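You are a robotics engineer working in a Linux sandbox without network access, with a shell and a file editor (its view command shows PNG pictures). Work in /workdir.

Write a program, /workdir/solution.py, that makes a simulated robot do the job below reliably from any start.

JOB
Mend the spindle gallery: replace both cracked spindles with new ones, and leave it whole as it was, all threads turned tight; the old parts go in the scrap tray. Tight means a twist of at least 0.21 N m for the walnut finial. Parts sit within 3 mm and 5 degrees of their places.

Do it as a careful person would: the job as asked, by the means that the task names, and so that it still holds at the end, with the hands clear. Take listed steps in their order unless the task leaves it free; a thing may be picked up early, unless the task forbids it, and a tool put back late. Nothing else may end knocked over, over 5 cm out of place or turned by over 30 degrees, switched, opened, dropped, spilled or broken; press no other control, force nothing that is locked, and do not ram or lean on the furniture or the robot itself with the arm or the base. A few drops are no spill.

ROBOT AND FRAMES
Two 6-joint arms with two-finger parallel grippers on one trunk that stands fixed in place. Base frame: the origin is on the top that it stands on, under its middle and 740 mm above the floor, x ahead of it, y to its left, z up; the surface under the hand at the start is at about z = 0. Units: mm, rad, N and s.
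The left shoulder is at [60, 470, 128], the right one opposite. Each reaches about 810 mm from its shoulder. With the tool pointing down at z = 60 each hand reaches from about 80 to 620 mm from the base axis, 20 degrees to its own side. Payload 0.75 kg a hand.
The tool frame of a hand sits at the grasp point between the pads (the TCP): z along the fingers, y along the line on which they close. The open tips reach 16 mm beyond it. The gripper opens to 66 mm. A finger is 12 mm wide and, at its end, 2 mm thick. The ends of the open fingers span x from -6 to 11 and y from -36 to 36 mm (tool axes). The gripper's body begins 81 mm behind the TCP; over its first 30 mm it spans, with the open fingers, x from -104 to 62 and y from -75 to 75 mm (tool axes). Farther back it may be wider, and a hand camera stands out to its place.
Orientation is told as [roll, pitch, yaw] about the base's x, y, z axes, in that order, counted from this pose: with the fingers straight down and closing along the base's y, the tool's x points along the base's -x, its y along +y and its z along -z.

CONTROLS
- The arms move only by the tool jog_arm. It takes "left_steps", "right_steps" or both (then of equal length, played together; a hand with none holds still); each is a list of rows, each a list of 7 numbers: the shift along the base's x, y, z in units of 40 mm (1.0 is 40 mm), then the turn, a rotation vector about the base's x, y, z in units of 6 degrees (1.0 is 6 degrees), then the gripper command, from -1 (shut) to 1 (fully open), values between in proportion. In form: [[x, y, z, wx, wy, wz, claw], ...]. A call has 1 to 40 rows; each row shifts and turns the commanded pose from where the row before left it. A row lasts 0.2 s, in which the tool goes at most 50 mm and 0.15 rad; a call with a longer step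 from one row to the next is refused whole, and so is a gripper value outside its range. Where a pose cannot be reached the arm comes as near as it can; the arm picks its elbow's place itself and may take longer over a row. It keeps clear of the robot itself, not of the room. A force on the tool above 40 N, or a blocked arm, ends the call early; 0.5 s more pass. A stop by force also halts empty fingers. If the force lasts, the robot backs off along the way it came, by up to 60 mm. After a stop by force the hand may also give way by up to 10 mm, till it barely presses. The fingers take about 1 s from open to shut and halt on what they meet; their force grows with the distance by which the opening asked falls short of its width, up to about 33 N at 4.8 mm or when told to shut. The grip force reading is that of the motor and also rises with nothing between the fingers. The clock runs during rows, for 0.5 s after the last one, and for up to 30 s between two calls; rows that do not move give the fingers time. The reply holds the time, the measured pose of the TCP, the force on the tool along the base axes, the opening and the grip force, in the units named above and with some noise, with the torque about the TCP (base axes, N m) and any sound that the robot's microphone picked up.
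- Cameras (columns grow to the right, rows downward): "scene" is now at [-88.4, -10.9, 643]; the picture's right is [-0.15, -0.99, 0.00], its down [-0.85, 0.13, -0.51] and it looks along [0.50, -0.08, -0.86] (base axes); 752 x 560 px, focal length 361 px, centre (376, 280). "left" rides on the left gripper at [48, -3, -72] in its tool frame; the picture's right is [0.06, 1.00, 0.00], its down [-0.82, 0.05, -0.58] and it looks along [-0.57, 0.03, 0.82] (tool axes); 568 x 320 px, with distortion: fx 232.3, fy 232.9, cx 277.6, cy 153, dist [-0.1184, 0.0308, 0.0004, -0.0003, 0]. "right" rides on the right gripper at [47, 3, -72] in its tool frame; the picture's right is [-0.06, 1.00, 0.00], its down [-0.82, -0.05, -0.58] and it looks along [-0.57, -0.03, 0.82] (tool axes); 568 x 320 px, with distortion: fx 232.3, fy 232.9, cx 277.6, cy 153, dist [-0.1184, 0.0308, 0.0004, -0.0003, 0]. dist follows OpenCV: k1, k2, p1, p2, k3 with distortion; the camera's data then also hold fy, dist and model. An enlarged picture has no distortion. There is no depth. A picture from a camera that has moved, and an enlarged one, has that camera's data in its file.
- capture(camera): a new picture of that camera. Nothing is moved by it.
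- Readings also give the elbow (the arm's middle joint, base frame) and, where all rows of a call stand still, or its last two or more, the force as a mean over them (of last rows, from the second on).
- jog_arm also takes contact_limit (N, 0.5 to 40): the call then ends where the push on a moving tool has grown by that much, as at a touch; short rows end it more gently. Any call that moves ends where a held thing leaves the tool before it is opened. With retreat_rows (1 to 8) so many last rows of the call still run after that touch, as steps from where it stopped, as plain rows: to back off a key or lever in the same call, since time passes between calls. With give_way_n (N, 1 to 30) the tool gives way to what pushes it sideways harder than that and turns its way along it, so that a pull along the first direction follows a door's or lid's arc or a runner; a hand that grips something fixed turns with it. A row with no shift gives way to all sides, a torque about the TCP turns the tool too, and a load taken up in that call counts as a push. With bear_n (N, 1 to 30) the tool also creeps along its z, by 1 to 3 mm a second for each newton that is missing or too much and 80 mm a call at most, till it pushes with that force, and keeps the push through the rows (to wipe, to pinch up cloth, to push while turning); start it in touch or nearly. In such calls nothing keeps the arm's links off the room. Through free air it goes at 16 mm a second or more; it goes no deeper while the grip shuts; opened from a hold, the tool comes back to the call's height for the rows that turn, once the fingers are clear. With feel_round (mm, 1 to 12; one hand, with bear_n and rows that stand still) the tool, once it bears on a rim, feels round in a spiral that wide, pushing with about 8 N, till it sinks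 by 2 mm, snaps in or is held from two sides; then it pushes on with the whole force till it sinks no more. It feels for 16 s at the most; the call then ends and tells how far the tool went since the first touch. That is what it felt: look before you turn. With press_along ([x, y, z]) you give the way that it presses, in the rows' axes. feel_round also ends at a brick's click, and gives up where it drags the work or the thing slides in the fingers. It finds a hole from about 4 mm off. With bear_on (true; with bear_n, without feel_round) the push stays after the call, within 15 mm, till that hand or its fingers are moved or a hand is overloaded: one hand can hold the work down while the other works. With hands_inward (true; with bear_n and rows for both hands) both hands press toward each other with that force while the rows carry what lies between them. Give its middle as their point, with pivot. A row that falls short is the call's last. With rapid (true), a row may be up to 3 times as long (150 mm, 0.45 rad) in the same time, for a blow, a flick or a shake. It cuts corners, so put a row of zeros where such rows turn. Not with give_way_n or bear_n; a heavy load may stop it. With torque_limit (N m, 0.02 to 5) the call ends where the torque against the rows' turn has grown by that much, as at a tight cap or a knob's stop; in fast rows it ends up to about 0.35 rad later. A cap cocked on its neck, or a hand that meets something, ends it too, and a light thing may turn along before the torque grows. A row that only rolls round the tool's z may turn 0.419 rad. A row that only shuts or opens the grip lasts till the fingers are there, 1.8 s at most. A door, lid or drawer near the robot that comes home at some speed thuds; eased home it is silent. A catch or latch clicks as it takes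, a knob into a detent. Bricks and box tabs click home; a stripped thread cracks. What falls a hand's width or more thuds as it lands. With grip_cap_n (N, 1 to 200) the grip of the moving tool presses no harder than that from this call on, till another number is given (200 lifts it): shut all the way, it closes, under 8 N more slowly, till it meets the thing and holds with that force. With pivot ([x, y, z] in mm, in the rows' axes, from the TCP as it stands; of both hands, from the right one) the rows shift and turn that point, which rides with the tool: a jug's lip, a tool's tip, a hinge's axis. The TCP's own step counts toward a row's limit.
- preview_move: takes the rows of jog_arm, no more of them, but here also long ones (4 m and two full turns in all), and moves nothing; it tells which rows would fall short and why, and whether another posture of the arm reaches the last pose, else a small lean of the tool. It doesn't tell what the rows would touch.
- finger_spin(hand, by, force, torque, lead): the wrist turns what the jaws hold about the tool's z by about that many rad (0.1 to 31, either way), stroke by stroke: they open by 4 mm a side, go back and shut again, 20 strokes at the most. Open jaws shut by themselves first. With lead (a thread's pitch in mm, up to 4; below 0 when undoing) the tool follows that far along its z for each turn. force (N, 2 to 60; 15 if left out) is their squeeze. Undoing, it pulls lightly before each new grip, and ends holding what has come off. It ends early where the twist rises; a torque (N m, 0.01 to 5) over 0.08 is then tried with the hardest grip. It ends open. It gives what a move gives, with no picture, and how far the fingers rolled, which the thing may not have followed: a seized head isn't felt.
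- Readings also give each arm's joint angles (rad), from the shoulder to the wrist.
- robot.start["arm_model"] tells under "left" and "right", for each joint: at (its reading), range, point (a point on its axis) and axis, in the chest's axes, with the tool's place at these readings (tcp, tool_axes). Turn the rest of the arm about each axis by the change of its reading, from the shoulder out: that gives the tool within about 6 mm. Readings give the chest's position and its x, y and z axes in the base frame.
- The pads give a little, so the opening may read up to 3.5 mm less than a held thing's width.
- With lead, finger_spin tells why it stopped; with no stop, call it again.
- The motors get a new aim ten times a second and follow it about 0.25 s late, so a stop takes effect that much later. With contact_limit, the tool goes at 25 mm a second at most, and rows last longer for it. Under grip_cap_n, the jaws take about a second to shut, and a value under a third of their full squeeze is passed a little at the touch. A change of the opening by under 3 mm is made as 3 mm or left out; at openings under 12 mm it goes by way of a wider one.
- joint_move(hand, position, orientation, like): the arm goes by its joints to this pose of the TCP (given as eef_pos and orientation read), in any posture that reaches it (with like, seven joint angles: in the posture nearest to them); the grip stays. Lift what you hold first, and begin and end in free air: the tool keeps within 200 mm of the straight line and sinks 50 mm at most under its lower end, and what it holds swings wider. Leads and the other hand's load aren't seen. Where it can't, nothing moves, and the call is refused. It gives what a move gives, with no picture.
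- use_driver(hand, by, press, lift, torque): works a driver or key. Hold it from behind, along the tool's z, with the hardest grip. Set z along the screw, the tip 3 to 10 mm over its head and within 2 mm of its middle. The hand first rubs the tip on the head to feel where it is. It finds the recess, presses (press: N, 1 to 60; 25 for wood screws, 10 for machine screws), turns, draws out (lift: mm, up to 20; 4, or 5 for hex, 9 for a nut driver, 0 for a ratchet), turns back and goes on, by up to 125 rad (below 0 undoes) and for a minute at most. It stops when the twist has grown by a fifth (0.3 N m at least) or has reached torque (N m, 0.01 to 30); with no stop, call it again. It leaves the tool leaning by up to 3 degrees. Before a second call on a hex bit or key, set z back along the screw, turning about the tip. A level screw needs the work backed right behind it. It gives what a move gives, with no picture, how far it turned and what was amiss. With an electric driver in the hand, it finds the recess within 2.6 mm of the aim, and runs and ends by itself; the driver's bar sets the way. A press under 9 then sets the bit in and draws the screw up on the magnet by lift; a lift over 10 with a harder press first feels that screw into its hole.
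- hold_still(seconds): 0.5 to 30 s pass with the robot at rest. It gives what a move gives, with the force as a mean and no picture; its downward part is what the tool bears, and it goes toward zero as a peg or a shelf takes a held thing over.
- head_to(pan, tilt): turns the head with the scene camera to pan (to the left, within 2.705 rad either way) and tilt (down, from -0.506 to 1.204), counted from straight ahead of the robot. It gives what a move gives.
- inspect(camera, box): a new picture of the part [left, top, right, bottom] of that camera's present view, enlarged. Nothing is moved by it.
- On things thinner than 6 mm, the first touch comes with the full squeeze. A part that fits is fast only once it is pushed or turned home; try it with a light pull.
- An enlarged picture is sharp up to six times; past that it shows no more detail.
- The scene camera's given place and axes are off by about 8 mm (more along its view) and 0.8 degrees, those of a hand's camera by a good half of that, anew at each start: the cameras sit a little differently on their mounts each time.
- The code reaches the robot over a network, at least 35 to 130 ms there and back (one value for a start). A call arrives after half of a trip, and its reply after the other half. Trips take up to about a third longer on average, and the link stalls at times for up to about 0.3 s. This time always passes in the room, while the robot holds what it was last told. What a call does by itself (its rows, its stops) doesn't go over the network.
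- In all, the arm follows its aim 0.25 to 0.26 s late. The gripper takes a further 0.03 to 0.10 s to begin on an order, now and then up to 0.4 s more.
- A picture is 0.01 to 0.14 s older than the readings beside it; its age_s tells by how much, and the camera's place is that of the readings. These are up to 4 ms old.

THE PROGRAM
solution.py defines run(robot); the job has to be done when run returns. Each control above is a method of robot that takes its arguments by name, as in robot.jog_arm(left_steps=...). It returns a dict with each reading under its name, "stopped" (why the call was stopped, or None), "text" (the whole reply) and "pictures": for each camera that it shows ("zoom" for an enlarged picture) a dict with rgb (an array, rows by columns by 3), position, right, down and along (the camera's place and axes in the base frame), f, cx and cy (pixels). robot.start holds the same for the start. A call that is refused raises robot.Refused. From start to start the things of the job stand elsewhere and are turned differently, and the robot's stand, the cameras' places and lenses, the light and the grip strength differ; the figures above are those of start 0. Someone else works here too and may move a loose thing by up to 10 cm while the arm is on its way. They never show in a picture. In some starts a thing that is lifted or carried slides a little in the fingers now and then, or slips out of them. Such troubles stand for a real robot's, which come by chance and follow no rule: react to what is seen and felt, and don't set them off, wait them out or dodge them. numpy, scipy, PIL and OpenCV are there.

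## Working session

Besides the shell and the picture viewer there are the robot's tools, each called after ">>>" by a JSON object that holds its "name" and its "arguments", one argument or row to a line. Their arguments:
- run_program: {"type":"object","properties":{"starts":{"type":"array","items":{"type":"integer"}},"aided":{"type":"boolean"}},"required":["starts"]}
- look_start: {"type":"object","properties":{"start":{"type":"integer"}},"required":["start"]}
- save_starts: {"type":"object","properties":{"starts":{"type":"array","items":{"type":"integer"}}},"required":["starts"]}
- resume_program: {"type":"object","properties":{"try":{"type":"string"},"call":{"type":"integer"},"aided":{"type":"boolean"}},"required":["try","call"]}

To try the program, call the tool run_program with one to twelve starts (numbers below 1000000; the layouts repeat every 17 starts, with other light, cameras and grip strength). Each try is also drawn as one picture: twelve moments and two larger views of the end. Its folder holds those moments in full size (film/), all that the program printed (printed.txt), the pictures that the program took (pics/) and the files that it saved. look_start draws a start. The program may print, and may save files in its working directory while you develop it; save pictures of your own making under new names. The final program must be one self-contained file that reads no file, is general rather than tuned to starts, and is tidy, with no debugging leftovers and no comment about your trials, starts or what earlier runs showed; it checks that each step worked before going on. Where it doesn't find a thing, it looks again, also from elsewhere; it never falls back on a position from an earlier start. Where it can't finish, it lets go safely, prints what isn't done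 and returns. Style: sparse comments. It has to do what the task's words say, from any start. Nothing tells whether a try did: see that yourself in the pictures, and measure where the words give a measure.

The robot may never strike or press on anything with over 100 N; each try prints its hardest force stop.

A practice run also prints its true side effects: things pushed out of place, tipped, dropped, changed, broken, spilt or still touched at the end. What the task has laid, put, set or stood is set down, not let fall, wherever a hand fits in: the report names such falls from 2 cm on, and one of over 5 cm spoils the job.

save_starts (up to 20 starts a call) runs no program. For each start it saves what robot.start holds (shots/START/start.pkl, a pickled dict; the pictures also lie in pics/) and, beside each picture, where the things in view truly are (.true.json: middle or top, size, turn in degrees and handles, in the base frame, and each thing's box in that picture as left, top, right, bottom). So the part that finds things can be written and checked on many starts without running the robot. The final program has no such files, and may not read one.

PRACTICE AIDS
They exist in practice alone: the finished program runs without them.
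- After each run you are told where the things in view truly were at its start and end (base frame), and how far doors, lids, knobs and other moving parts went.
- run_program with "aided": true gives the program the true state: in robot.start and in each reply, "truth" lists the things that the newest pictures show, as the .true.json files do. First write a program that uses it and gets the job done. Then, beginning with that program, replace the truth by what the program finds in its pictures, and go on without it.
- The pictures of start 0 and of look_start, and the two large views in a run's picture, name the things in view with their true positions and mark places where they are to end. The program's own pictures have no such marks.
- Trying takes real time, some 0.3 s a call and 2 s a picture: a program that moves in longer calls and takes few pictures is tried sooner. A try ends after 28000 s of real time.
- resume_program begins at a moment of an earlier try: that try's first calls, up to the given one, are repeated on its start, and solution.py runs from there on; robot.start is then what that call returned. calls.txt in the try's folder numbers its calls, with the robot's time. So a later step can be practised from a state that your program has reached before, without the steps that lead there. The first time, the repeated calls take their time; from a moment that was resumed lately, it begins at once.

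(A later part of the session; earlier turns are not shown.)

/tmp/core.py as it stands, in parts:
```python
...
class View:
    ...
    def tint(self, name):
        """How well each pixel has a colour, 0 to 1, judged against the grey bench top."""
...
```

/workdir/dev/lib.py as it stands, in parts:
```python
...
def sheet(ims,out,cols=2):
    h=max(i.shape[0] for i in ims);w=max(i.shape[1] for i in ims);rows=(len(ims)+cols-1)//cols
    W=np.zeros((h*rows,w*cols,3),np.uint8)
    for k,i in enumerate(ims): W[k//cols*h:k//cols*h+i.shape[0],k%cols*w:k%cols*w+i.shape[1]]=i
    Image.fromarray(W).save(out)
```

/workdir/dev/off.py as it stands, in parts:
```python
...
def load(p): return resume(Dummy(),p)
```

```bash
cd /workdir; cat src/f_job.py
```

```text
# ---------------------------------------------------------------- the job

FINIAL_GRIP, RAIL_GRIP, COLLAR_GRIP, BELLY = 22.5, 20.0, 104.0, 58.0
LEANS = [a * DEG for a in (0, 10, 20, 30, -10)]
ROLL_LIMIT, PITCH, SURELY_ON, THREAD_LENGTH, TIGHT = 2.7, 1.25, 6.7, 7.5, 0.37


class Repair(Handler):
    def __init__(self, robot):
        super().__init__(robot)
        self.cracked, self.spares, self.tight, self.carried = None, [], False, np.zeros(3)

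    def survey(self):
        for arm in self.arms:
            self.find_fingers(arm, self.robot.start["pictures"][arm.side])
        for arm in self.arms:
            self.park(arm)
        view = self.plain = self.view()
        self.bare = (255 * view.tint("grey")).astype(np.uint8)
        for thing in (self.base, self.holder, self.tray, self.leaflet):
            self.locate(thing, view)
        self.fit([self.gallery_view()], self.group(self.base))
        self.find_spares()
        arm = min(self.arms, key=lambda a: self.upright_reach(a, self.base.at))
        out = arm.azimuth(self.base.at)
        self.travel(arm, self.above(arm, tool_pose(self.base.at - 40 * heading(out), out), 270))
        self.look(arm, self.base)

    def locate(self, thing, view):
        """Find a thing in the scene picture: where it was, else near there, else anywhere on the bench."""
        known, before = thing in self.placed, thing.T
        if known:
            saved = self.belief.save()
            self.belief.loosen(thing, flat(4, 2))
            if self.fit([view], self.group(thing), 0.7 if thing is self.tray else 0.85):
                return True
            self.belief.restore(saved)
        centres, yaws = grid(np.arange(60, 600, 5.0), np.arange(-480, 480, 5.0), [0.0]), np.arange(-180, 0, 4) * DEG
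        if thing is self.leaflet:
            return self.search(thing, view, LEAFLET_FACE, "pale", grid(np.arange(380, 760, 8.0), np.arange(-250, 250, 8.0), [0.0]),
                               np.arange(-135, -45, 3) * DEG)
        if known:
            yaws = yaws + np.pi / 2 + yaw_of(before)
        elif thing is self.holder:
            yaws = yaws + np.pi / 2
        patch = {self.base: rectangle(300, 32, RAIL_TOP) if self.rail.parent is thing else rectangle(300, 44, BASE_TOP),
                 self.holder: rectangle(184, 96, HOLDER_TOP), self.tray: rectangle(130, 190, 30),
                 self.rail: rectangle(300, 32, 18), self.finial: rectangle(20, 20, 20)}[thing]
        near = centres[np.linalg.norm(centres - before[:3, 3], axis=1) < 140]
        found = any(self.search(thing, view, patch, "red" if thing is self.tray else "wood", places, yaws)
                    for places in [near] * known + [centres])
        print("   located", thing.name, found, before[:3, 3], thing.at, "%.0f %.0f" % (yaw_of(before) / DEG, yaw_of(thing.T) / DEG))  #D
        return found

    def gallery_view(self):
        return self.view(around=apply(self.base.world, grid((-160, 160), (-50, 50), (0, 180))))

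    def find_spares(self):
        view = self.view(around=apply(self.holder.world, grid((-100, 100), (-50, 50), (0, 130))))
        self.fit([view], [self.holder])
        spares = [Node("spindle", pose((x, y, HOLDER_TOP - TENON)), SPINDLE, self.holder) for x, y in HOLDER_SLOTS]
        shares = []
        for spare in spares:
            outline = Outline(view, [spare])
            offset, clear = outline.search(view.project(outline.placed(outline.P)), 2.0)
            shares.append(((np.abs(offset) < 2.0) & (clear > 0.25)).sum() / max(40, len(offset)))
        print("   spares", np.array(shares))  #D
        self.spares = [spares[i] for i in np.argsort(shares)[-2:]]
        self.parts += self.spares
        self.fit([view], self.group(self.holder))

    def find_cracked(self):
        """The two spindles that are greyer than the others."""
        for arm in self.arms:
            self.park(arm)
        view = self.gallery_view()
        self.fit([view], self.group(self.base))
        warmth = {}
        for spindle in self.spindles.values():
            P = apply(spindle.world, grid((-3, 0, 3), (-3, 0, 3), np.arange(30, 112, 6.0)))
            uv = view.project(P)
            seen = view.sees(uv) & ~hidden(P, view.camera.at, [t for t in self.group(self.base) if t is not spindle])
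            r, _, b = view.read(view.smooth, uv[seen]).T + 4
            warmth[spindle] = np.median(np.log(r / b))
        print("   warmth", np.array(list(warmth.values())))  #D
        self.cracked = sorted(warmth, key=warmth.get)[:2]

    # ------------------------------------------------------------ the gallery

    def upright_reach(self, arm, p):
        """By how many mm the arm can work upright over the stud of a gallery at p."""
        out = (p - arm.shoulder)[..., :2]
        reach = np.linalg.norm(out, axis=-1)
        inward = np.arccos(out[..., 0] / reach) - arm.error[0]
        return np.minimum(np.minimum(533 - reach, reach - 230), (INWARD_LIMIT - 0.015 - inward) * reach)

    def stud_arm(self):
        """The arm that reaches the stud best; the other one makes way."""
        arm, other = sorted(self.arms, key=lambda a: -self.upright_reach(a, self.base.at))
        self.park(other)
        return arm

    def carry_gallery(self, arm, shift):
        """Take the whole gallery by its finial and set it down a little further on."""
        base, top = self.base, UP * (RAIL_TOP + FINIAL_GRIP)
        options = [(yaw, lean * DEG) for lean in (0, 8, 16, 24) for yaw in turns(arm.azimuth(base.at))]
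        options = [o for o in options if arm.solve(grasp_at(base.at + shift + top + UP * 25, *o), 8) is not None]
        option = self.choose(arm, options, lambda *o: grasp_at(base.at + top, *o), 55, [self.finial], 25, 3)
        self.reach_for(arm, self.finial, lambda: grasp_at(base.at + top, *option), 55)
        self.shut_on(arm, self.finial, 33)
        start, before = arm.hand.T, base.at
        try:
            arm.load = WEIGHT[base.name]
            arm.move(shifted(start, UP * 10), step=2.0, learn=False)
            arm.move(shifted(start, UP * 10 + shift), step=4.0, learn=False)
            arm.move(shifted(start, shift), step=1.5, learn=False)
        finally:
            arm.load = 0.0
            base.T = shifted(base.T, (arm.hand.at - start[:3, 3]) * [1, 1, 0])
            self.belief.loosen(base, flat(4, 3))
            self.carried += base.at - before
        arm.move(shifted(start, shift - UP * 2), step=1.5, learn=False)
        arm.grip(58)
        self.lift(arm, 45)
        self.find(arm, base)
        print("   carried", shift, base.at - before, yaw_of(base.T) / DEG)  #D

    def free_shifts(self, shifts):
        """Those of these shifts that take the gallery past everything else."""
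        room = self.room_map((5, 20), [t for t in self.placed if t is not self.base])
        outline = apply(self.base.world, np.vstack([grid(np.linspace(-150, 150, 16), (-22, 22), [0.0]),
                                                    grid((-126, -98, 98, 126), (-48, 48), [0.0])]))
        gaps = np.min([room(outline + k * shifts[:, None]).min(1) for k in (0.25, 0.5, 0.75, 1)], axis=0)
        return shifts[gaps >= min(20, room(outline).min() - 2)]

    def bring_within_reach(self):
        shifts = self.free_shifts(grid(np.arange(-160, 161, 5.0), np.arange(-160, 161, 5.0), [0.0]))
        ways = [(shift, arm) for arm in self.arms for shift in shifts[self.upright_reach(arm, self.base.at + shifts) > 25]]
        if not ways:
            raise Trouble("the gallery cannot be brought within reach")
        shift, arm = min(ways, key=lambda way: np.linalg.norm(way[0]))
        self.park(self.other(arm))
        self.carry_gallery(arm, shift)

    def put_back(self):
        shifts = self.free_shifts(-self.carried * np.linspace(0.8, 0, 9)[:, None])
        self.carry_gallery(self.stud_arm(), shifts[0])
        self.carried *= 0

    # ------------------------------------------------------------ the finial

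    def finial_grasp(self, arm, twist, offset=0.0):
        T = tool_pose(self.finial.at + UP * FINIAL_GRIP, arm.azimuth(self.finial.at))
        q = arm.solve(T)
        if q is None:
            raise Trouble("the finial is out of reach")
        return T @ pose(yaw=twist - arm.spin * q[5]) @ pose([-offset, 0, 0])

    def finial_height(self):
        return apply(inv(self.base.world), self.finial.at)[2] - RAIL_TOP

    def regrip(self, arm, twist, offset=0.0):
        """Take the finial on its stud afresh, with the wrist at this angle."""
        if np.linalg.norm(arm.hand.at - self.finial.at - UP * FINIAL_GRIP) > 12:
            self.reach_for(arm, self.finial, lambda: self.finial_grasp(arm, 0.0, offset), 55)
        elif arm.claw == -1:
            arm.press(0)
            arm.grip(52)
        if abs(twist - arm.twist) > 0.05:
            arm.roll(twist - arm.twist, 0.4)
        self.belief.loosen(self.finial, spread(0, 0, 0, 0.1))
        self.belief.loosen(self.base, flat(1.0, 1.0))
        before = self.base.at
        self.settle(arm, self.finial, lambda: self.finial_grasp(arm, twist, offset), 0.8)
        self.carried += self.base.at - before
        self.shut_on(arm, self.finial, 33)

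    def stroke(self, arm, angle, step, torque, force=3.5):
        """Turn the finial on its stud, bearing down so that the gallery stays put."""
        arm.press(force)
        before = arm.twist
        stopped = arm.roll(angle, step, torque_limit=torque)
        self.finial.T = shifted(self.finial.T, UP * PITCH * (before - arm.twist) / (2 * np.pi))
        print("   stroke %.2f" % self.finial_height(), self.base.at, "%.1f" % (yaw_of(self.base.T) / DEG), arm.torque, "%.2f" % arm.twist)  #D
        return stopped

    def comes_off(self, arm):
        """Pull a little, and see whether the finial leaves the gallery behind."""
        finial, base = self.finial, self.base
        arm.press(0)
        self.belief.loosen(finial, spread(0, 0, 0, 0.5))
        self.belief.loosen(base, flat(1.0, 1.0))
        self.find(arm, base)
        before, start, saved = self.finial_height(), arm.hand.T, self.belief.save()
        self.own(arm, finial)
        self.lift(arm, 8)
        rise = arm.hand.at[2] - start[2, 3]
        base.T = shifted(base.T, UP * rise / 2)
        self.belief.loosen(base, spread(1, 0.5, 1, 4))
        self.belief.loosen(finial, spread(0, 0, 0, 2))
        seen = self.look(arm, base)
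        print("   pull", before, self.finial_height(), rise, base.at)  #D
        if seen and self.finial_height() > before + 3 and base.at[2] < 2:
            base.T = pose(base.at * [1, 1, 0], yaw=yaw_of(base.T))
            self.belief.reset(base, flat(1.5, 0.5))
            return True
        arm.load = 0.0
        arm.move(shifted(start, -UP * 4), step=2.0, learn=False)
        self.belief.restore(saved)
        return False

    def unscrew(self):
        arm = self.stud_arm()
        self.regrip(arm, 0.0, PAD_MIDDLE)
        self.stroke(arm, -1.0, 0.05, 0.6, 5)
        for _ in range(16):
            self.regrip(arm, ROLL_LIMIT)
            height = self.finial_height()
            last = height > SURELY_ON - 0.35
            angle = ROLL_LIMIT + arm.twist
            self.stroke(arm, -(angle if last else min(angle, (SURELY_ON - height) / PITCH * 2 * np.pi)), 0.3, 0.2)
            if last and self.comes_off(arm):
                return self.lift(arm, 20)
        raise Trouble("the finial does not come off")

    def set_finial_aside(self, arm):
        rail, in_hand = self.rail, inv(grasp_at(UP * RAIL_GRIP, 0.0))
        self.put_aside(arm, self.finial, [Node(rail.name, self.spot_for(arm, rail, in_hand), RAIL)] if rail.parent else [])

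    def take_finial(self):
        arm, part = self.stud_arm(), self.finial
        yaw, = self.choose(arm, [(y,) for y in turns(arm.azimuth(part.at))],
                           lambda y: tool_pose(part.at + UP * FINIAL_GRIP, y), 55, [part])
        self.reach_for(arm, part, lambda: tool_pose(part.at + UP * FINIAL_GRIP, yaw), 55, 0.6)
        self.shut_on(arm, part, 33)
        self.own(arm, part)
        self.lift(arm, 40)

    def lower_in(self, arm, part, seat, over, top, watch, depth=5.0, then=None):
        """Lower a held part past the height at which it meets its seat. over(h) holds it h above the seat."""
        lead = np.zeros(3)

        def offset():
            return part.at - apply(self.base.world, seat)

        for attempt in range(8):
            for _ in range(3):
                arm.home(shifted(over(top + 2.5), lead), 0.45)
                watch()
                if np.hypot(*(offset() - lead)[:2]) < 0.6 and abs(offset()[2] - top - 2.5) < 1.5:
                    break
            before = offset()  #D
            arm.move(shifted(over(top - depth), lead), step=1.2, learn=False)
            if then:
                then()
            self.belief.loosen(part, in_fingers(part, 0.5, 0.7, 0.2))
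            watch()
            miss = offset() * [1, 1, 0]
            print("   lower", part.name, top, attempt, before, offset(), "tilt %.1f" % (tilt_of(part.world) / DEG))  #D
            if offset()[2] < top - 1.8:
                return
            lead = lead - 0.6 * miss if np.linalg.norm(miss - lead) > 1 else 1.3 * heading(2.4 * attempt)
            arm.move(shifted(arm.hand.T, UP * 4), step=2.0, learn=False)
        raise Trouble(f"the {part.name} does not go in")

    def start_thread(self, arm):
        part = self.finial

        def over(height):
            p = apply(self.base.world, UP * (RAIL_TOP + height))
            q = arm.solve(upright_at(part.T, p, arm.azimuth(p)))
            if q is None:
                raise Trouble("the stud is out of reach")
            return upright_at(part.T, p, arm.azimuth(p) + ROLL_LIMIT + arm.spin * q[5])

        def first_turn():
            arm.press(3.5)
            arm.roll(ROLL_LIMIT - arm.twist, 0.2, torque_limit=0.2)

        self.travel(arm, self.above(arm, over(10) @ pose([-30, 0, 0]), 40))
        self.belief.loosen(part, in_fingers(part, 1.5, 2))
        self.find(arm, self.base)
        arm.move(self.above(arm, over(10), 15), over(16))
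        self.lower_in(arm, part, UP * RAIL_TOP, over, STUD_TOP - RAIL_TOP, lambda: self.find(arm, self.base), 5, first_turn)
        truth(self.robot, "base", "finial")  #D
        self.disown(arm, part, self.base, pose(UP * (RAIL_TOP + THREAD_LENGTH - PITCH * (arm.twist + ROLL_LIMIT) / (2 * np.pi))))
        self.belief.loosen(part, spread(0, 0, 0, 0.4))

    def screw_down(self):
        arm = self.stud_arm()
        for _ in range(14):
            self.regrip(arm, -ROLL_LIMIT)
            stopped = self.stroke(arm, ROLL_LIMIT - arm.twist, 0.25 if self.finial_height() > 2 else 0.1, 0.13)
            if stopped and self.finial_height() < 1.5 and self.tighten(arm):
                self.tight = True
                return self.lift(arm, 45)
        raise Trouble("the finial does not come tight")

    def tighten(self, arm):
        """Turn on in small steps till the wrist feels the wanted twist, and open the fingers under that load."""
        self.regrip(arm, 0.0, PAD_MIDDLE)
        arm.press(5)
        for _ in range(40):
            arm.roll(0.04, 0.04)
            print("   twist %.2f" % arm.twist, arm.torque, arm.width)  #D
            if arm.torque[2] > TIGHT:
                arm.grip(60)
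                arm.press(0)
                return True
        return False

    # ------------------------------------------------------------ the handrail

    def take_rail(self):
        arm, rail = self.stud_arm(), self.rail

        def grasp(k):
            return grasp_at(rail.at + UP * RAIL_GRIP, yaw_of(rail.world) + k * np.pi)

        ends = sorted((0, 1), key=lambda k: abs(wrap(yaw_of(self.base.T) + k * np.pi - arm.azimuth(self.base.at))))
        k, = self.choose(arm, [(k,) for k in ends], grasp, 55, self.group(rail.chain()[-1]))
        self.reach_for(arm, rail, lambda: grasp(k), 55, 0.8)
        self.shut_on(arm, rail, 32)
        self.own(arm, rail)
        self.lift(arm, 42)

    def seat_rail(self, arm):
        rail = self.rail

        def over(height, k, aside=0.0):
            return self.base.world @ pose([0, aside, RAIL_SEAT + height], yaw=k * np.pi) @ inv(rail.T)

        def watch():
            self.belief.loosen(self.base, flat(0.5, 0.2))
            self.find(arm, self.base, more=[self.gallery_view()])

        k = int(abs(wrap(tool_yaw(over(0, 0)) - arm.azimuth(self.base.at))) > ROLL_LIMIT)
        aside = 60 * np.sign(apply(inv(self.base.world), arm.shoulder)[1])
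        self.travel(arm, self.above(arm, over(30, k, aside), 20))
        self.belief.loosen(rail, in_fingers(rail, 2, 1.5, 0.3))
        self.find(arm, self.base)
        arm.move(self.above(arm, over(30, k), 12), over(33, k))
        for top in (STUD_TOP - RAIL_SEAT, TENON):
            self.lower_in(arm, rail, UP * RAIL_SEAT, lambda h: over(h, k), top, watch, 6)
        arm.move(over(-2, k), step=1.5, learn=False)
        arm.press(4)
        watch()
        print("   down", apply(inv(self.base.world), rail.at), wrap(yaw_of(rail.world) - yaw_of(self.base.world), np.pi) / DEG, tilt_of(rail.world) / DEG)  #D
        truth(self.robot, "base", "handrail")  #D
        self.let_go(arm, rail, 55, self.base, pose(UP * RAIL_SEAT, yaw=k * np.pi))
        self.lift(arm, 45)

    # ------------------------------------------------------------ the spindles

    def aslant_first(self, options):
        """Options that begin with a yaw; those go first from which the camera sees past the neighbouring spindles."""
        return sorted(options, key=lambda o: abs(wrap(o[0] - yaw_of(self.base.T), np.pi)) < 28 * DEG)

    def collar_grasp(self, foot, ignore, leans=LEANS):
        """The yaw and lean with which the left hand holds a spindle that stands there."""
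        p = foot + UP * COLLAR_GRIP
        options = self.aslant_first([(yaw, lean) for lean in leans for yaw in turns(self.left.azimuth(p), 10)])
        return self.choose(self.left, options, lambda *o: grasp_at(p, *o), 36, ignore, 30, 8)

    def slot(self, x):
        return apply(self.base.world, [x, 0, BASE_TOP - TENON])

    def take_spindle(self, arm, part, yaw, lean):
        self.park(self.other(arm))
        self.reach_for(arm, part, lambda: grasp_at(apply(part.world, UP * COLLAR_GRIP), yaw, lean), 36, 0.8, 35)
        self.shut_on(arm, part, 18)
        self.own(arm, part)
        self.lift(arm, 135)

    def pull(self, part):
        self.take_spindle(self.left, part, *self.collar_grasp(part.at, [part]))

    def empty_slots(self):
        return [x for x in SLOTS if self.spindles[x].parent is not self.base]

    def take_spare(self):
        """Take a new spindle with a lean that also suits the slot it is meant for."""
        part, leans = next(s for s in self.spares if s.parent is self.holder), list(LEANS)
        while True:
            _, lean = self.collar_grasp(self.slot(self.empty_slots()[0]), [], leans)
            try:
                grasp = self.collar_grasp(part.at, [part], [lean])
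                break
            except OutOfReach:
                leans.remove(lean)
        self.take_spindle(self.left, part, *grasp)

    def hand_over(self, part):
        """The left hand holds the spindle out aslant, and the right hand takes it across its middle."""
        left, right = self.arms

        def held_out(p, yaw, slant):
            back = inv(part.T)
            T = pose(p, turn(UP * yaw) @ turn([0, -slant, 0])) @ pose(-UP * BELLY)
            return T @ pose(yaw=-tool_yaw(back)) @ back

        def across(T, short=0.0):
            x = -T[:3, 2]
            z = unit(np.cross(x, np.cross(x, UP)))
            return pose(apply(T, UP * (BELLY - 4)), np.array([x, np.cross(z, x), z]).T) @ pose([-PAD_MIDDLE, 0, -7.5 - short])

        options = [((x, y, z), -np.pi / 2, slant * DEG) for z in (240, 290) for x in (250, 200, 320)
                   for y in (-40, 20, -100) for slant in (45, 35)]
        options = [o for o in options if right.solve(across(held_out(*o) @ part.T), 12) is not None]
        option = self.choose(left, options, held_out, 18, (), 0, 30)
        print("   meet", option)  #D
        self.travel(left, held_out(*option))
        self.belief.loosen(part, in_fingers(part, 2, 3))
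        self.find(left, part)
        right.grip(60)
        self.travel(right, across(part.world, 80))
        self.find(right, part)
        right.move(across(part.world, 30))
        self.find(right, part)
        right.move(across(part.world), step=5)
        self.settle(right, part, lambda: across(part.world), 1.5)
        self.shut_on(right, part, 19)
        left.grip(45)
        left.load = 0.0
        self.own(right, part)
        left.move(shifted(left.hand.T, part.world[:3, 2] * 45), step=6)
        self.park(left)

    def scrap(self, part):
        arm, tray = self.right, self.tray
        across = 20 if any(s.parent is tray for s in self.cracked) else -20

        def lying(k, height=0.0):
            T = tray.world @ pose([across, 0, 13.5 + height], yaw=np.pi / 2 + k * np.pi)
            T = T @ pose(R=turn([0, np.pi / 2, 0])) @ pose(-UP * BELLY)
            return min((T @ pose(yaw=a) @ inv(part.T) for a in np.arange(360) * DEG), key=lambda F: F[2, 2])

        ends = sorted((0, 1), key=lambda k: abs(wrap(tool_yaw(lying(k)) - arm.azimuth(tray.at))))
        k, = self.choose(arm, [(k,) for k in ends], lying, 30, [part])
        self.travel(arm, lying(k, 80))
        self.belief.loosen(part, in_fingers(part, 2, 3))
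        self.find(arm, tray)
        arm.home(lying(k, 14), 2.0)
        arm.touch_down(30)
        print("   down", apply(inv(tray.world), apply(part.world, UP * BELLY)))  #D
        self.let_go(arm, part, 30, tray, inv(tray.world) @ part.world)
        self.belief.loosen(part, flat(8, 5))
        self.lift(arm, 60)

    def insert(self, part):
        arm, x = self.left, self.empty_slots()[0]
        yaw, = self.choose(arm, self.aslant_first([(y,) for y in turns(arm.azimuth(self.slot(x)), 5)]),
                           lambda y: upright_at(part.T, self.slot(x), y), 36, [part], 30, 8)

        def over(height):
            return upright_at(part.T, self.slot(x) + UP * (TENON + height), yaw)

        def watch():
            around = apply(part.world, grid((-45, 45), (-45, 45), (0, 20)))
            self.find(arm, self.base, around, [self.view(around=np.vstack([around, around + UP * 70]))])

        self.travel(arm, self.above(arm, over(0), 130))
        self.belief.loosen(part, in_fingers(part, 2, 2))
        self.find(arm, self.base)
        arm.move(self.above(arm, over(0), 115), self.above(arm, over(0), 35))
        watch()
        arm.move(over(15), over(5))
        self.lower_in(arm, part, [x, 0, BASE_TOP - TENON], lambda h: over(h - TENON), TENON, watch, 6)
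        arm.move(over(-TENON - 2), step=1.5, learn=False)
        self.belief.loosen(part, in_fingers(part, 1, 1))
        self.find(arm, self.base)
        print("   in slot", apply(inv(self.base.world), part.at), tilt_of(part.world) / DEG)  #D
        self.let_go(arm, part, 36, self.base, pose([x, 0, BASE_TOP - TENON]))
        self.spindles[x] = part
        self.lift(arm, 45)

    # ------------------------------------------------------------ the order of work

    def swapped(self):
        return bool(self.cracked) and all(s.parent is self.tray for s in self.cracked) and not self.empty_slots()

    def next_step(self):
        """What is to be done next, as a method and its arguments; None when all is done."""
        base, rail, finial = self.base, self.rail, self.finial
        for arm in self.arms:
            for part in self.held(arm):
                if part is finial:
                    return (self.start_thread if self.swapped() else self.set_finial_aside), arm
                if part is rail:
                    return (self.seat_rail, arm) if self.swapped() else (self.put_aside, arm, rail)
                if part in self.spares:
                    return self.insert, part
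                return (self.hand_over if arm is self.left else self.scrap), part
        if not self.swapped():
            if finial.parent is base:
                near = max(self.upright_reach(arm, base.at) for arm in self.arms) > 13
                return (self.unscrew if near else self.bring_within_reach),
            if rail.parent is base:
                return self.take_rail,
            if not self.cracked:
                return self.find_cracked,
            old = [s for s in self.cracked if s.parent is base]
            return (self.pull, old[0]) if old else (self.take_spare,)
        if rail.parent is not base:
            return self.take_rail,
        if finial.parent is not base:
            return self.take_finial,
        if not self.tight:
            return self.screw_down,
        return (self.put_back,) if np.linalg.norm(self.carried) > 30 else None

    def back_off(self, arm):
        """Take the hand up and out of the way, with what it still holds."""
        for part in self.held(arm):
            if arm.grip(0) < 3:
                part.attach(None)
                self.belief.fix(part)
                arm.load = 0.0
                raise RuntimeError("lost " + part.name)  #D
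        if not self.held(arm):
            if arm.claw == -1:
                arm.press(0)
                arm.grip(arm.width + 20)
            if arm.hand.at[2] < 290:
                arm.move(arm.hand.T @ pose(-UP * 45), step=5.0, learn=False)
        if arm.hand.at[2] < 250:
            self.lift(arm, 270 - arm.hand.at[2])

    def recover(self):
        """Clear the hands away and see afresh where everything is."""
        arms = sorted(self.arms, key=lambda a: len(self.held(a)))
        for arm in arms:
            self.back_off(arm)
        for arm in arms:
            self.park(arm)
        view = self.view()
        for thing in self.placed[1:]:
            self.locate(thing, view)

    def work(self):
        self.survey()
        troubles = 0
        while step := self.next_step():
            print("STEP", step[0].__name__, self.robot.n)  #D
            checkpoint(self, "%03d_%s" % (self.robot.n, step[0].__name__))  #D
            try:
                step[0](*step[1:])
            except Trouble as trouble:
                say("TROUBLE", self.robot.n, step[0].__name__, trouble)  #D
                print(traceback.format_exc())  #D
                troubles += 1
                if troubles > 4:
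                    raise
                self.recover()
        for arm in self.arms:
            self.park(arm)
```

```bash
cd /workdir; cat dev/hooks.py dev/all.py dev/mk.py dev/off.py dev/lib.py dev/lay.py; cat dev/sim.py; ls; ls runs* tries* 2>/dev/null | tail -30
```

```text
# ---- development hooks
import pickle, time
np.set_printoptions(precision=2, suppress=True, linewidth=220)
import builtins, os, traceback
QUIET=[os.getcwd().find('/workdir/dev')<0]
def say(*a): builtins.print(*a); print(*a) if QUIET[0] else None
def print(*a):
    if QUIET[0]:
        with open('log.txt','a') as f: builtins.print(*a,file=f)
    else: builtins.print(*a)
_N=[0]; _T0=time.process_time()
def _draw(view,things,blockers):
    im=view.rgb.copy(); im[view.blind]=im[view.blind]*0.7+np.array([0,0,60]); sc=1.5 if im.shape[1]<700 else 1.14
    im=cv2.resize(im,None,fx=sc,fy=sc,interpolation=cv2.INTER_CUBIC)
    o=Outline(view,things,blockers,5); uv=view.project(o.placed(o.P)); r,c=o.search(uv,1.0)
    for p,a,b in zip(uv,r,c):
        cv2.circle(im,tuple((((p+.5)*sc-.5)*16).round().astype(int)),12,(0,255,0) if abs(a)<1.2 and b>.25 else (255,0,255),-1,cv2.LINE_AA,4)
    return im
_init=Fit.__init__
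def _fit(self,belief,views,things,blockers=(),coarse=True):
    _init(self,belief,views,things,blockers,coarse); _N[0]+=1
    names=sorted({t.name for t in things})
    print('  fit',_N[0],[v.camera.chain()[v.camera.name=='zoom'].name[:5]+'z'*(v.camera.name=='zoom') for v in views],' '.join('%s %d/%.2f'%(n[:7],*self.support(*[t for t in things if t.name==n])) for n in names),'z %.1f'%self.surprise)
    for k,v in enumerate(views):
        im=_draw(v,things,blockers); cv2.putText(im,'%d'%_N[0],(5,22),0,.8,(255,255,0),2); cv2.imwrite('fit%03d_%d.jpg'%(_N[0],k),im[...,::-1])
Fit.__init__=_fit
def _short(r,side):
    return '%s F%s M%s w%.1f g%.0f t%.0f'%(np.array(r[side+'_eef_pos']),np.array(r[side+'_force']),np.array(r[side+'_torque']),r[side+'_width'],r[side+'_finger_force'],r['t'])
class Spy:
    def __init__(self,robot): self._r=robot; self.start=robot.start; self.Refused=robot.Refused; self.n=0; self.truth=robot.start.get('truth')
    def __getattr__(self,name):
        f=getattr(self._r,name)
        def g(**k):
            r=f(**k); self.n+=1
            if r.get('truth'): self.truth=r['truth']
            opts={a:b for a,b in k.items() if not a.endswith('steps')}
            if name not in('capture','inspect') and ((opts and name!='joint_move') or r['stopped'] or 'out of reach' in r['text'] or 'sound' in r['text'] or 'heard' in r['text']):
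                side=k.get('hand') or ('left' if 'left_steps' in k else 'right')
                print(' #%d'%self.n,name,opts,_short(r,side),'|',r['stopped'],'|',[l for l in r['text'].split('\n') if not l.startswith(('stop','left_','right_','t:','chest','head pan','left joints','right joints'))])
            return r
        return g
def truth(robot,*names):
    for t in robot.truth or []:
        if 'centre' in t and any(n in t['name'] for n in names): print('    TRUE',t['name'],t['centre'],t['yaw'],t['tilt'])
def show(n):
    T=n.world; print('    est ',n.name,T[:3,3],'yaw %.1f tilt %.1f'%(yaw_of(T)/DEG,tilt_of(T)/DEG))
import io
class _P(pickle.Pickler):
    def persistent_id(self,o):
        if isinstance(o,Spy): return ('robot',)
        if isinstance(o,type) and globals().get(o.__name__) is o and o.__module__==Spy.__module__: return ('class',o.__name__)
def _vget(v): return dict(pic=dict(rgb=cv2.imencode('.jpg',v.rgb,[cv2.IMWRITE_JPEG_QUALITY,92])[1],f=v.f[0],fy=v.f[1],cx=v.c[0]+.5,cy=v.c[1]+.5,dist=v.dist),camera=v.camera,blind=np.packbits(v.blind))
def _vset(v,d):
    if 'pic' not in d: return vars(v).update(d)
    v.__init__(dict(d['pic'],rgb=cv2.imdecode(d['pic']['rgb'],1)),d['camera']); v.blind=np.unpackbits(d['blind'])[:v.blind.size].reshape(v.blind.shape)>0
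View.__getstate__=_vget; View.__setstate__=_vset
def checkpoint(b,name):
    with open('ck_%s.pkl'%name,'wb') as f: _P(f).dump((b,b.robot.n,_N[0]))
    print('CHECKPOINT',name,'call',b.robot.n)
def resume(robot,path):
    class U(pickle.Unpickler):
        def persistent_load(self,p): return robot if p[0]=='robot' else globals()[p[1]]
    b,robot.n,_N[0]=U(open('/workdir/runs/'+path,'rb')).load(); return b
VERBOSE=[False]
_play=Arm.play
def play(self,path,*a,**k):
    r=_play(self,path,*a,**k)
    if VERBOSE[0]:
        print('      play n%d dq'%len(path),((self.q-path[-1])*1e3).round(1),'dx',(self.forward(self.q)[:3,3]-self.forward(path[-1])[:3,3]).round(1),'bias',(self.bias*1e3).round(1),'fr',self.friction.round(2))
    return r
Arm.play=play
def staged(b,*stages):
    try:
        for s in stages: s(b)
    except Exception as e:
        checkpoint(b,'crash'); print(traceback.format_exc()); say('FAILED',b.robot.n,repr(e),[l.split()[-1] for l in traceback.format_exc().split('\n') if ', in ' in l][1:])

def run(robot):
    robot=Spy(robot); b=Repair(robot)
    staged(b,Repair.work)
import sys
sys.path.insert(0,'/workdir/dev')
from lib import source
src=source()
if len(sys.argv)==1: src=''.join(l for l in src.splitlines(True) if not l.rstrip().endswith('#D'))
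open('/workdir/solution.py','w').write(src+''.join(open(f).read() for f in sys.argv[1:]))
"""offline: from off import *; b=load('032_start0/ck_crash.pkl')"""
import sys; sys.path.insert(0,'/workdir/dev')
from lib import source
exec(source()+open('/workdir/dev/hooks.py').read())
class Dummy: n=0
def load(p): return resume(Dummy(),p)
import sys,glob,json,pickle,time
import numpy as np
from PIL import Image
np.set_printoptions(precision=2,suppress=True,linewidth=200)
def source():
    order=['a_geom','a2_parts','b_vision','c_arm','d_find','e_hand','f_job']
    import os
    return ''.join(open(f'/workdir/src/{n}.py').read() for n in order if os.path.exists(f'/workdir/src/{n}.py'))
open('/tmp/core.py','w').write(source()); sys.path.insert(0,'/tmp')
from core import *
def loadpic(f):
    p=json.load(open(f.replace('.png','.json'))); p['rgb']=np.array(Image.open(f).convert('RGB')); return p
def draw(view,things,blockers=(),scale=2,gain=1.0,spacing=4,hits=True):
    im=np.clip(255*(view.rgb/255.)**(1/gain),0,255).astype(np.uint8)
    im=cv2.resize(im,None,fx=scale,fy=scale,interpolation=cv2.INTER_CUBIC)
    o=Outline(view,things,blockers,spacing); uv=view.project(o.placed(o.P)); r,c=o.search(uv,1.0)
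    for p,a,b in zip(uv,r,c):
        cv2.circle(im,tuple((((p+.5)*scale-.5)*16).round().astype(int)),int(10*max(1,scale/1.5)),(0,255,0) if abs(a)<1.2 and b>.25 else (0,120,255),-1,cv2.LINE_AA,4)
    return im
def sheet(ims,out,cols=2):
    h=max(i.shape[0] for i in ims);w=max(i.shape[1] for i in ims);rows=(len(ims)+cols-1)//cols
    W=np.zeros((h*rows,w*cols,3),np.uint8)
    for k,i in enumerate(ims): W[k//cols*h:k//cols*h+i.shape[0],k%cols*w:k%cols*w+i.shape[1]]=i
    Image.fromarray(W).save(out)
from lib import *
def layout(s):
    d={}
    for f in glob.glob(f'/workdir/shots/{s}/pics/*.true.json'):
        for t in json.load(open(f))['things']:
            if 'centre' in t: d.setdefault(t['name'],{})[tuple(t['centre'])]=t
    return {k:list(v.values()) for k,v in d.items()}
if __name__=='__main__':
  for s in range(17):
    d=layout(s); st=pickle.load(open(f'/workdir/shots/{s}/start.pkl','rb'))
    f=lambda n:' %s(%4.0f,%4.0f,%4.0f)'%(n[:4],*d[n][0]['centre'][:2],d[n][0]['yaw']) if n in d else ' -'
    print(s,f('oak rail base'),f('spindle holder'),f('scrap tray'),f('leaflet'),[tuple(int(v) for v in t['centre'][:2]) for t in d['cracked spindle']],[tuple(int(v) for v in t['centre'][:2]) for t in d['oak spindle'] if t['centre'][2]<75],[k for k in d if k not in('oak rail base','spindle holder','scrap tray','leaflet','cracked spindle','oak spindle','oak handrail','walnut finial')], np.round(st['arm_model']['left']['point'][1]))
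"""kinematic dry run from a survey state: python3 sim.py [layouts]"""
import sys; sys.path.insert(0,'/workdir/dev')
from lib import source
exec(source()+open('/workdir/dev/hooks.py').read())
import glob
from lay import layout
class Dummy:
    n=0; truth=None
LOG=[]
def print(*a): LOG.append(' '.join(str(x) for x in a))
def checkpoint(*a): pass
def say(*a): raise RuntimeError(str(a))
class FakeFit:
    def agrees(self,*a): return True
    def support(self,*a): return 100,1.0
Bench.fit=lambda *a,**k: FakeFit()
Bench.view=lambda *a,**k: None
B=[None]; W={}
def note(k,v):
    st=[l for l in LOG if l.startswith('STEP')][-1].split()[1] if any(l.startswith('STEP') for l in LOG) else '-'
    if v<W.get(k,(1e9,))[0]: W[k]=(round(float(v),3),st)
def setq(arm,q):
    arm.q=np.array(q); arm.hand.T=arm.forward(arm.q+arm.error); arm.command=arm.hand.T
def play(self,path,*a,**k):
    for q in path:
        note('margin',self.margin(q)); T=self.forward(q); note('reach',WRIST_REACH-np.linalg.norm(T[:3,3]-200*T[:3,2]-self.shoulder))
    if path: setq(self,path[-1])
Arm.play=play
Arm.anchor=lambda s:None
Arm.press=lambda s,f:None
def roll(self,angle,*a,**k):
    b=B[0]; stop=None
    if self.claw==-1 and angle>0 and b.finial.parent is b.base and b.finial_height()-angle/2/np.pi*PITCH<0: self.torque=np.array([0,0,1.]); stop='t'
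    q=self.q.copy(); q[5]+=self.spin*angle; setq(self,q); note('margin',self.margin(q)); return stop
Arm.roll=roll
def grip(self,w,**k):
    self.claw=float(np.clip(2*w/66-1,-1,1)); self.width=w; return w
Arm.grip=grip
def shut_on(self,arm,part,size): arm.claw=-1; arm.width=size
Handler.shut_on=shut_on
def td(self,d):
    b=B[0]; p=b.held(self)[0]; self.move(shifted(self.hand.T,-UP*(14 if p.name=='spindle' else 18))); return True
Arm.touch_down=td
def comes_off(self,arm):
    if self.finial_height()<7.4: return False
    self.own(arm,self.finial); self.lift(arm,8); return True
Repair.comes_off=comes_off
def fc(self):
    for a in self.arms: self.park(a)
    xs=min(((-84.,42.),(84.,-42.)),key=lambda xs:sum(min(np.linalg.norm(self.spindles[x].at[:2]-np.array(t['centre'][:2])) for x in xs) for t in L['cracked spindle']))
    self.cracked=[self.spindles[x] for x in xs]
Repair.find_cracked=fc
Repair.survey=lambda s:None
_rg=Bench.route_gap; _tr=Bench.travel
def route_gap(self,arm,route):
    g=_rg(self,arm,route); self._best=max(self._best,g); self._n+=1; return g
def travel(self,arm,T):
    self._best=-1e9; self._n=0; _tr(self,arm,T); note('route',self._best); note('tries',-self._n); self._n>8 and print('  slow',[l for l in LOG if l.startswith('STEP')][-1].split()[1],arm.side,T[:3,3].round(),self._n,round(self._best))
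Bench.route_gap=route_gap; Bench.travel=travel
_ch=Handler.choose
def choose(self,arm,options,tool,width,ignore,*a):
    o=_ch(self,arm,options,tool,width,ignore,*a); note('room',self.clearance(arm,arm.solve(tool(*o)),width,ignore)); return o
Handler.choose=choose
_sg=Repair.collar_grasp
def sg(self,*a):
    r=_sg(self,*a); note('-lean',-r[1]/DEG); a[0][2]>15 and note('off',abs(wrap(r[0]-yaw_of(self.base.T),np.pi))/DEG); return r
Repair.collar_grasp=sg
def make(s):
    global L
    L=layout(s)
    f=glob.glob(f'/workdir/runs/039_start{s}/ck_survey.pkl')+sorted(glob.glob(f'/workdir/runs/*_start{s}/ck_00?_*.pkl'))
    if not f: return None
    b=resume(Dummy(),f[0][len('/workdir/runs/'):]); b.cracked,b.tight,b.carried=None,False,np.zeros(3)
    if b.bare.dtype!=np.uint8: b.bare=(255*b.bare).astype(np.uint8)
    for a in b.arms: a.spin=np.sign(a.axes[5]@a.tool0[:3,2]); a.limits[0,1]=INWARD_LIMIT
    return b
if __name__=='__main__':
  for s in [int(a) for a in sys.argv[1:]] or range(17):
    b=B[0]=make(s); LOG.clear(); W.clear(); t=time.time()
    if b is None: continue
    try: b.work(); r='ok'
    except Exception as e: r='FAILED %r in %s'%(e,[l for l in LOG if l.startswith('STEP')][-1]); tb=traceback.format_exc(); r+=' '+str([l.strip().split(',')[-1] for l in tb.split('\n') if 'line' in l])
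    builtins.print(s,r,'%.0fs'%(time.time()-t),b.stud_arm().side if r=='ok' else '',W,[l.strip() for l in LOG if l.strip().startswith(('slow',))])
dev
mont.py
pics
runs
shots
solution.py
src
src_v1
start0
039_start6
039_start7
039_start8
039_start9
040_start0
040_start1
040_start2
040_start3
041_start10
041_start11
041_start14
041_start15
041_start2
041_start3
041_start4
041_start5
041_start6
041_start7
041_start8
041_start9
042_start1003
042_start1004
042_start1005
042_start1006
042_start1007
042_start1008
042_start1012
042_start1014
042_start1015
042_start1016
```

```bash
cd /workdir; python3 dev/lay.py; ls runs/042_start1008 runs/042_start1012 | head -80; head -60 runs/042_start1008/log.txt; echo; head -40 runs/042_start1012/log.txt
```

```text
0  oak ( 258, -34, -51)  spin( 274, 207, -90)  scra( 319,-339,-102)  leaf( 571,  58,-106) [(205, 31), (284, -66)] [(205, 232), (205, 182)] [] [ 60. 470.   0.]
1  oak ( 323, -38,-128)  spin( 344, 256, -99)  scra( 300,-309,-120)  leaf( 621,  -6, -88) [(375, 29), (297, -71)] [(280, 292), (272, 243)] [] [ 60. 470.   0.]
2  oak ( 260,   6,-104)  spin( 261, 300, -64)  scra( 202,-301, -97)  leaf( 538, -33, -81) [(280, 87), (250, -35)] [(188, 293), (209, 248)] [] [ 60. 470.   0.]
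3  oak ( 284,  63, -62)  spin( 206, 330, -82)  scra( 228,-263,-112)  leaf( 525,  -5, -88) [(245, 137), (304, 26)] [(134, 346), (140, 296)] [] [ 60. 470.   0.]
4  oak ( 196,  45, -78)  spin( 212, 333, -82)  scra( 157,-280,-128)  leaf( 451,  20, -86) [(178, 127), (205, 4)] [(141, 349), (147, 299)] ['walnut brace'] [ 60. 470.   0.]
5  oak ( 353,  62, -54)  spin( 343, 318, -94)  scra( 218,-299,-106)  leaf( 614,  58, -89) [(303, 130), (378, 28)] [(276, 348), (273, 298)] [] [ 60. 470.   0.]
6  oak ( 241, -19, -57)  spin( 237, 270, -67)  scra( 215,-306, -79)  leaf( 575, 121,-102) [(195, 51), (264, -54)] [(164, 265), (184, 219)] [] [ 60. 470.   0.]
7  oak ( 375,  41,-120)  spin( 268, 330, -54)  scra( 291,-245,  53)  leaf( 617,   8, -87) [(416, 114), (354, 4)] [(197, 309), (227, 269)] [] [ 60. 470.   0.]
8  oak ( 305,  18,-107)  spin( 382, 303,-122)  scra( 317,-309,-116)  leaf( 626, -54, -89) [(330, 98), (293, -22)] [(337, 361), (311, 318)] [] [ 60. 470.   0.]
9  oak ( 322, -38, -50)  spin( 300, 215,-107)  scra( 218,-316,-123)  leaf( 612, -28, -95) [(268, 27), (349, -70)] [(242, 259), (227, 212)] [] [ 60. 470.   0.]
10  oak ( 278, -22,-111)  spin( 203, 233, -76)  scra( 194,-283,-106)  leaf( 502, 106, -93) [(308, 57), (264, -61)] [(130, 240), (142, 191)] [] [ 60. 470.   0.]
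11  oak ( 193, -35,-110)  spin( 285, 310, -54)  scra( 283,-315, -57)  leaf( 550,  91, -99) [(222, 44), (178, -74)] [(215, 290), (244, 249)] [] [ 60. 470.   0.]
12  oak ( 352,  71,-135)  spin( 230, 320,-123)  -  - [(411, 130), (322, 41)] [(186, 379), (159, 337)] ['walnut brace'] [ 60. 470.   0.]
13  oak ( 236,  65,-162)  spin( 378, 314,-107)  scra( 268,-332, -72)  - [(316, 90)] [(319, 358), (305, 310)] ['walnut brace'] [ 60. 470.   0.]
14  oak ( 185,  26, -61)  spin( 278, 312,-119)  scra( 303,-334, -98)  leaf( 560, -13, -79) [(145, 100), (206, -10)] [(230, 367), (205, 324)] [] [ 60. 470.   0.]
15  oak ( 418,   9, -71)  spin( 259, 277, -62)  scra( 349,-312, -76)  leaf( 632,  58, -89) [(391, 89), (431, -30)] [(186, 267), (209, 222)] [] [ 60. 470.   0.]
16  oak ( 198,   6, -62)  spin( 313, 240, -98)  scra( 221,-312,-113)  leaf( 579,  -8, -88) [(158, 80), (218, -31)] [(248, 274), (241, 225)] [] [ 60. 470.   0.]
runs/042_start1008:
calls.txt
ck_crash.pkl
film
film.png
fit001_0.jpg
fit002_0.jpg
fit003_0.jpg
fit004_0.jpg
fit005_0.jpg
fit006_0.jpg
fit007_0.jpg
fit008_0.jpg
fit009_0.jpg
fit010_0.jpg
fit011_0.jpg
fit012_0.jpg
log.txt
pics
printed.txt
solution.py

runs/042_start1012:
calls.txt
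ck_009_unscrew.pkl
ck_092_set_finial_aside.pkl
ck_106_take_rail.pkl
ck_117_put_aside.pkl
ck_129_find_cracked.pkl
ck_131_pull.pkl
ck_141_hand_over.pkl
ck_154_scrap.pkl
ck_164_pull.pkl
ck_178_hand_over.pkl
ck_191_scrap.pkl
ck_201_take_spare.pkl
ck_208_take_spare.pkl
ck_214_take_spare.pkl
ck_220_take_spare.pkl
ck_226_take_spare.pkl
ck_crash.pkl
film
film.png
fit001_0.jpg
fit002_0.jpg
fit003_0.jpg
fit004_0.jpg
fit005_0.jpg
fit006_0.jpg
fit007_0.jpg
fit008_0.jpg
fit009_0.jpg
fit010_0.jpg
fit011_0.jpg
fit012_0.jpg
fit013_0.jpg
fit014_0.jpg
fit015_0.jpg
fit016_0.jpg
fit017_0.jpg
fit018_0.jpg
fit019_0.jpg
fit020_0.jpg
fit021_0.jpg
fit022_0.jpg
fit023_0.jpg
fit024_0.jpg
fit025_0.jpg
fit026_0.jpg
fit027_0.jpg
fit028_0.jpg
fit029_0.jpg
fit030_0.jpg
fit031_0.jpg
fit032_0.jpg
fit033_0.jpg
fit034_0.jpg
fit035_0.jpg
fit036_0.jpg
fit037_0.jpg
  fit 1 ['left '] fingers 122/0.98 z 0.9
  fit 2 ['right'] fingers 136/1.00 z 2.5
  fit 3 ['scene'] finial 3/0.13 gallery 17/0.18 handrai 47/0.56 spindle 34/0.16 z 2.1
  fit 4 ['scene'] finial 5/0.23 gallery 4/0.04 handrai 35/0.42 spindle 19/0.09 z 0.4
  fit 5 ['scene'] finial 4/0.18 gallery 7/0.07 handrai 32/0.40 spindle 22/0.10 z 0.7
  fit 6 ['scene'] finial 7/0.32 gallery 27/0.28 handrai 25/0.30 spindle 43/0.20 z 3.3
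   located gallery False [0. 0. 0.] [0. 0. 0.] 0 0
  fit 7 ['scene'] holder 139/0.94 z 0.5
   located holder True [0. 0. 0.] [343.17 311.66   0.  ] 0 -5
  fit 8 ['scene'] scrap t 92/1.00 z 0.8
   located scrap tray True [0. 0. 0.] [ 210.9  -293.35    0.  ] 0 -107
  fit 9 ['scene'] leaflet 205/0.85 z 1.4
  fit 10 ['scenez'] finial 20/0.37 gallery 2/0.01 handrai 63/0.24 spindle 0/0.00 z 3.3
  fit 11 ['scenez'] holder 354/0.89 z 1.2
   spares [0.94 0.95 0.   0.11 0.06 0.01 0.01 0.01]
  fit 12 ['scenez'] holder 332/1.00 spindle 408/0.97 z 2.4
CHECKPOINT crash call 7
Traceback (most recent call last):
  File "solution.py", line 1912, in staged
    for s in stages: s(b)
                     ~^^^
  File "solution.py", line 1821, in work
    self.survey()
    ~~~~~~~~~~~^^
  File "solution.py", line 1306, in survey
    self.travel(arm, self.above(arm, tool_pose(self.base.at - 40 * heading(out), out), 270))
                     ~~~~~~~~~~^^^^^^^^^^^^^^^^^^^^^^^^^^^^^^^^^^^^^^^^^^^^^^^^^^^^^^^^^^^^
  File "solution.py", line 1159, in above
    raise Trouble(f"the {arm.side} hand cannot get above {T[:3, 3].round()}")
<run_path>.Trouble: the right hand cannot get above [  5. -40.   0.]

FAILED 7 Trouble('the right hand cannot get above [  5. -40.   0.]') ['work', 'survey', 'above']

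  fit 1 ['left '] fingers 115/1.00 z 1.9
  fit 2 ['right'] fingers 131/1.00 z 1.8
  fit 3 ['scene'] finial 23/0.92 gallery 86/0.92 handrai 99/0.95 spindle 175/0.90 z 0.6
   located gallery True [0. 0. 0.] [314.99 -21.24   0.  ] 0 -50
  fit 4 ['scene'] holder 127/0.85 z 0.5
  fit 5 ['scene'] holder 22/0.79 z 1.6
  fit 6 ['scene'] holder 22/0.92 z 0.7
   located holder True [0. 0. 0.] [323.98  -4.76   0.  ] 0 -50
  fit 7 ['scene'] scrap t 101/0.99 z 0.8
   located scrap tray True [0. 0. 0.] [ 209.6  -300.91    0.  ] 0 -122
  fit 8 ['scene'] leaflet 228/1.00 z 0.7
  fit 9 ['scenez'] finial 84/1.00 gallery 258/0.88 handrai 338/0.99 spindle 430/0.87 z 1.6
  fit 10 ['scenez'] holder 88/0.85 z 0.3
   spares [0.09 0.09 0.13 0.11 0.23 0.13 0.3  0.2 ]
  fit 11 ['scenez'] holder 87/0.84 spindle 76/0.44 z 0.5
  fit 12 ['left '] finial 39/0.81 gallery 52/0.90 handrai 120/0.82 spindle 14/0.70 z 2.9
   agree gall 52/0.90
STEP unscrew 9
CHECKPOINT 009_unscrew call 9
  fit 13 ['right'] finial 43/0.91 gallery 19/0.86 handrai 122/0.97 spindle 43/0.74 z 1.8
   agree fini 43/0.91
  fit 14 ['right'] finial 64/0.96 gallery 60/0.90 handrai 163/0.90 spindle 53/0.67 z 0.6
   agree fini 64/0.96
  fit 15 ['right'] finial 98/0.99 gallery 57/0.67 handrai 140/0.93 spindle 102/0.79 z 0.9
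   agree fini 98/0.99
   miss [0.37 0.26 1.07] [0.37 0.26 1.07]
  fit 16 ['right'] finial 98/0.99 gallery 54/0.64 handrai 140/0.93 spindle 101/0.79 z 0.2
   agree fini 98/0.99
   miss [0.41 0.28 1.09] [0.41 0.28 1.09]
 #22 jog_arm {'torque_limit': 0.6} [324.9 -36.9 167.4] F[ 0.2  5.2 11.9] M[-0.03  0.15 -0.1 ] w31.6 g33 t49 | None | []
   stroke 0.20 [315.12 -30.7   -0.  ] -50.0 [-0.03  0.15 -0.1 ] -0.99
  fit 17 ['right'] finial 82/0.86 gallery 24/0.38 handrai 111/0.92 spindle 38/0.70 z 3.2
   agree fini 82/0.86
   miss [ 0.59  6.32 -0.58] [ 0.27  0.13 -0.16]
  fit 18 ['right'] finial 93/0.96 gallery 30/0.48 handrai 102/0.93 spindle 27/0.66 z 0.6
   agree fini 93/0.96
   miss [ 0.21  0.34 -0.07] [ 0.21  0.34 -0.07]
 #33 jog_arm {'torque_limit': 0.2} [323.5 -43.2 166.3] F[1.  2.1 9. ] M[ 0.02  0.12 -0.05] w31.5 g33 t69 | None | []
   stroke 1.23 [314.17 -33.05   0.  ] -49.6 [ 0.02  0.12 -0.05] -2.69
  fit 19 ['right'] finial 97/0.98 gallery 39/0.62 handrai 97/0.91 spindle 20/0.56 z 1.3
```

```bash
cd /workdir; ls runs/042_start1008/pics; cd dev; cat > an16.py <<'E'
from off import *
from lib import sheet
b=load('042_start1008/ck_crash.pkl')
v=b.plain
t=(255*v.tint('wood')).astype(np.uint8)
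ims=[v.rgb,np.dstack([t]*3)]+[cv2.imread('/workdir/runs/042_start1008/fit00%d_0.jpg'%k)[...,::-1][:560,:752] for k in (3,6)]
sheet(ims,'/tmp/a.png')
E
python3 an16.py
```

```text
000_left.json
000_left.png
000_right.json
000_right.png
000_scene.json
000_scene.png
006_scene.json
006_scene.png
007_zoom.json
007_zoom.png
008_zoom.json
008_zoom.png
```

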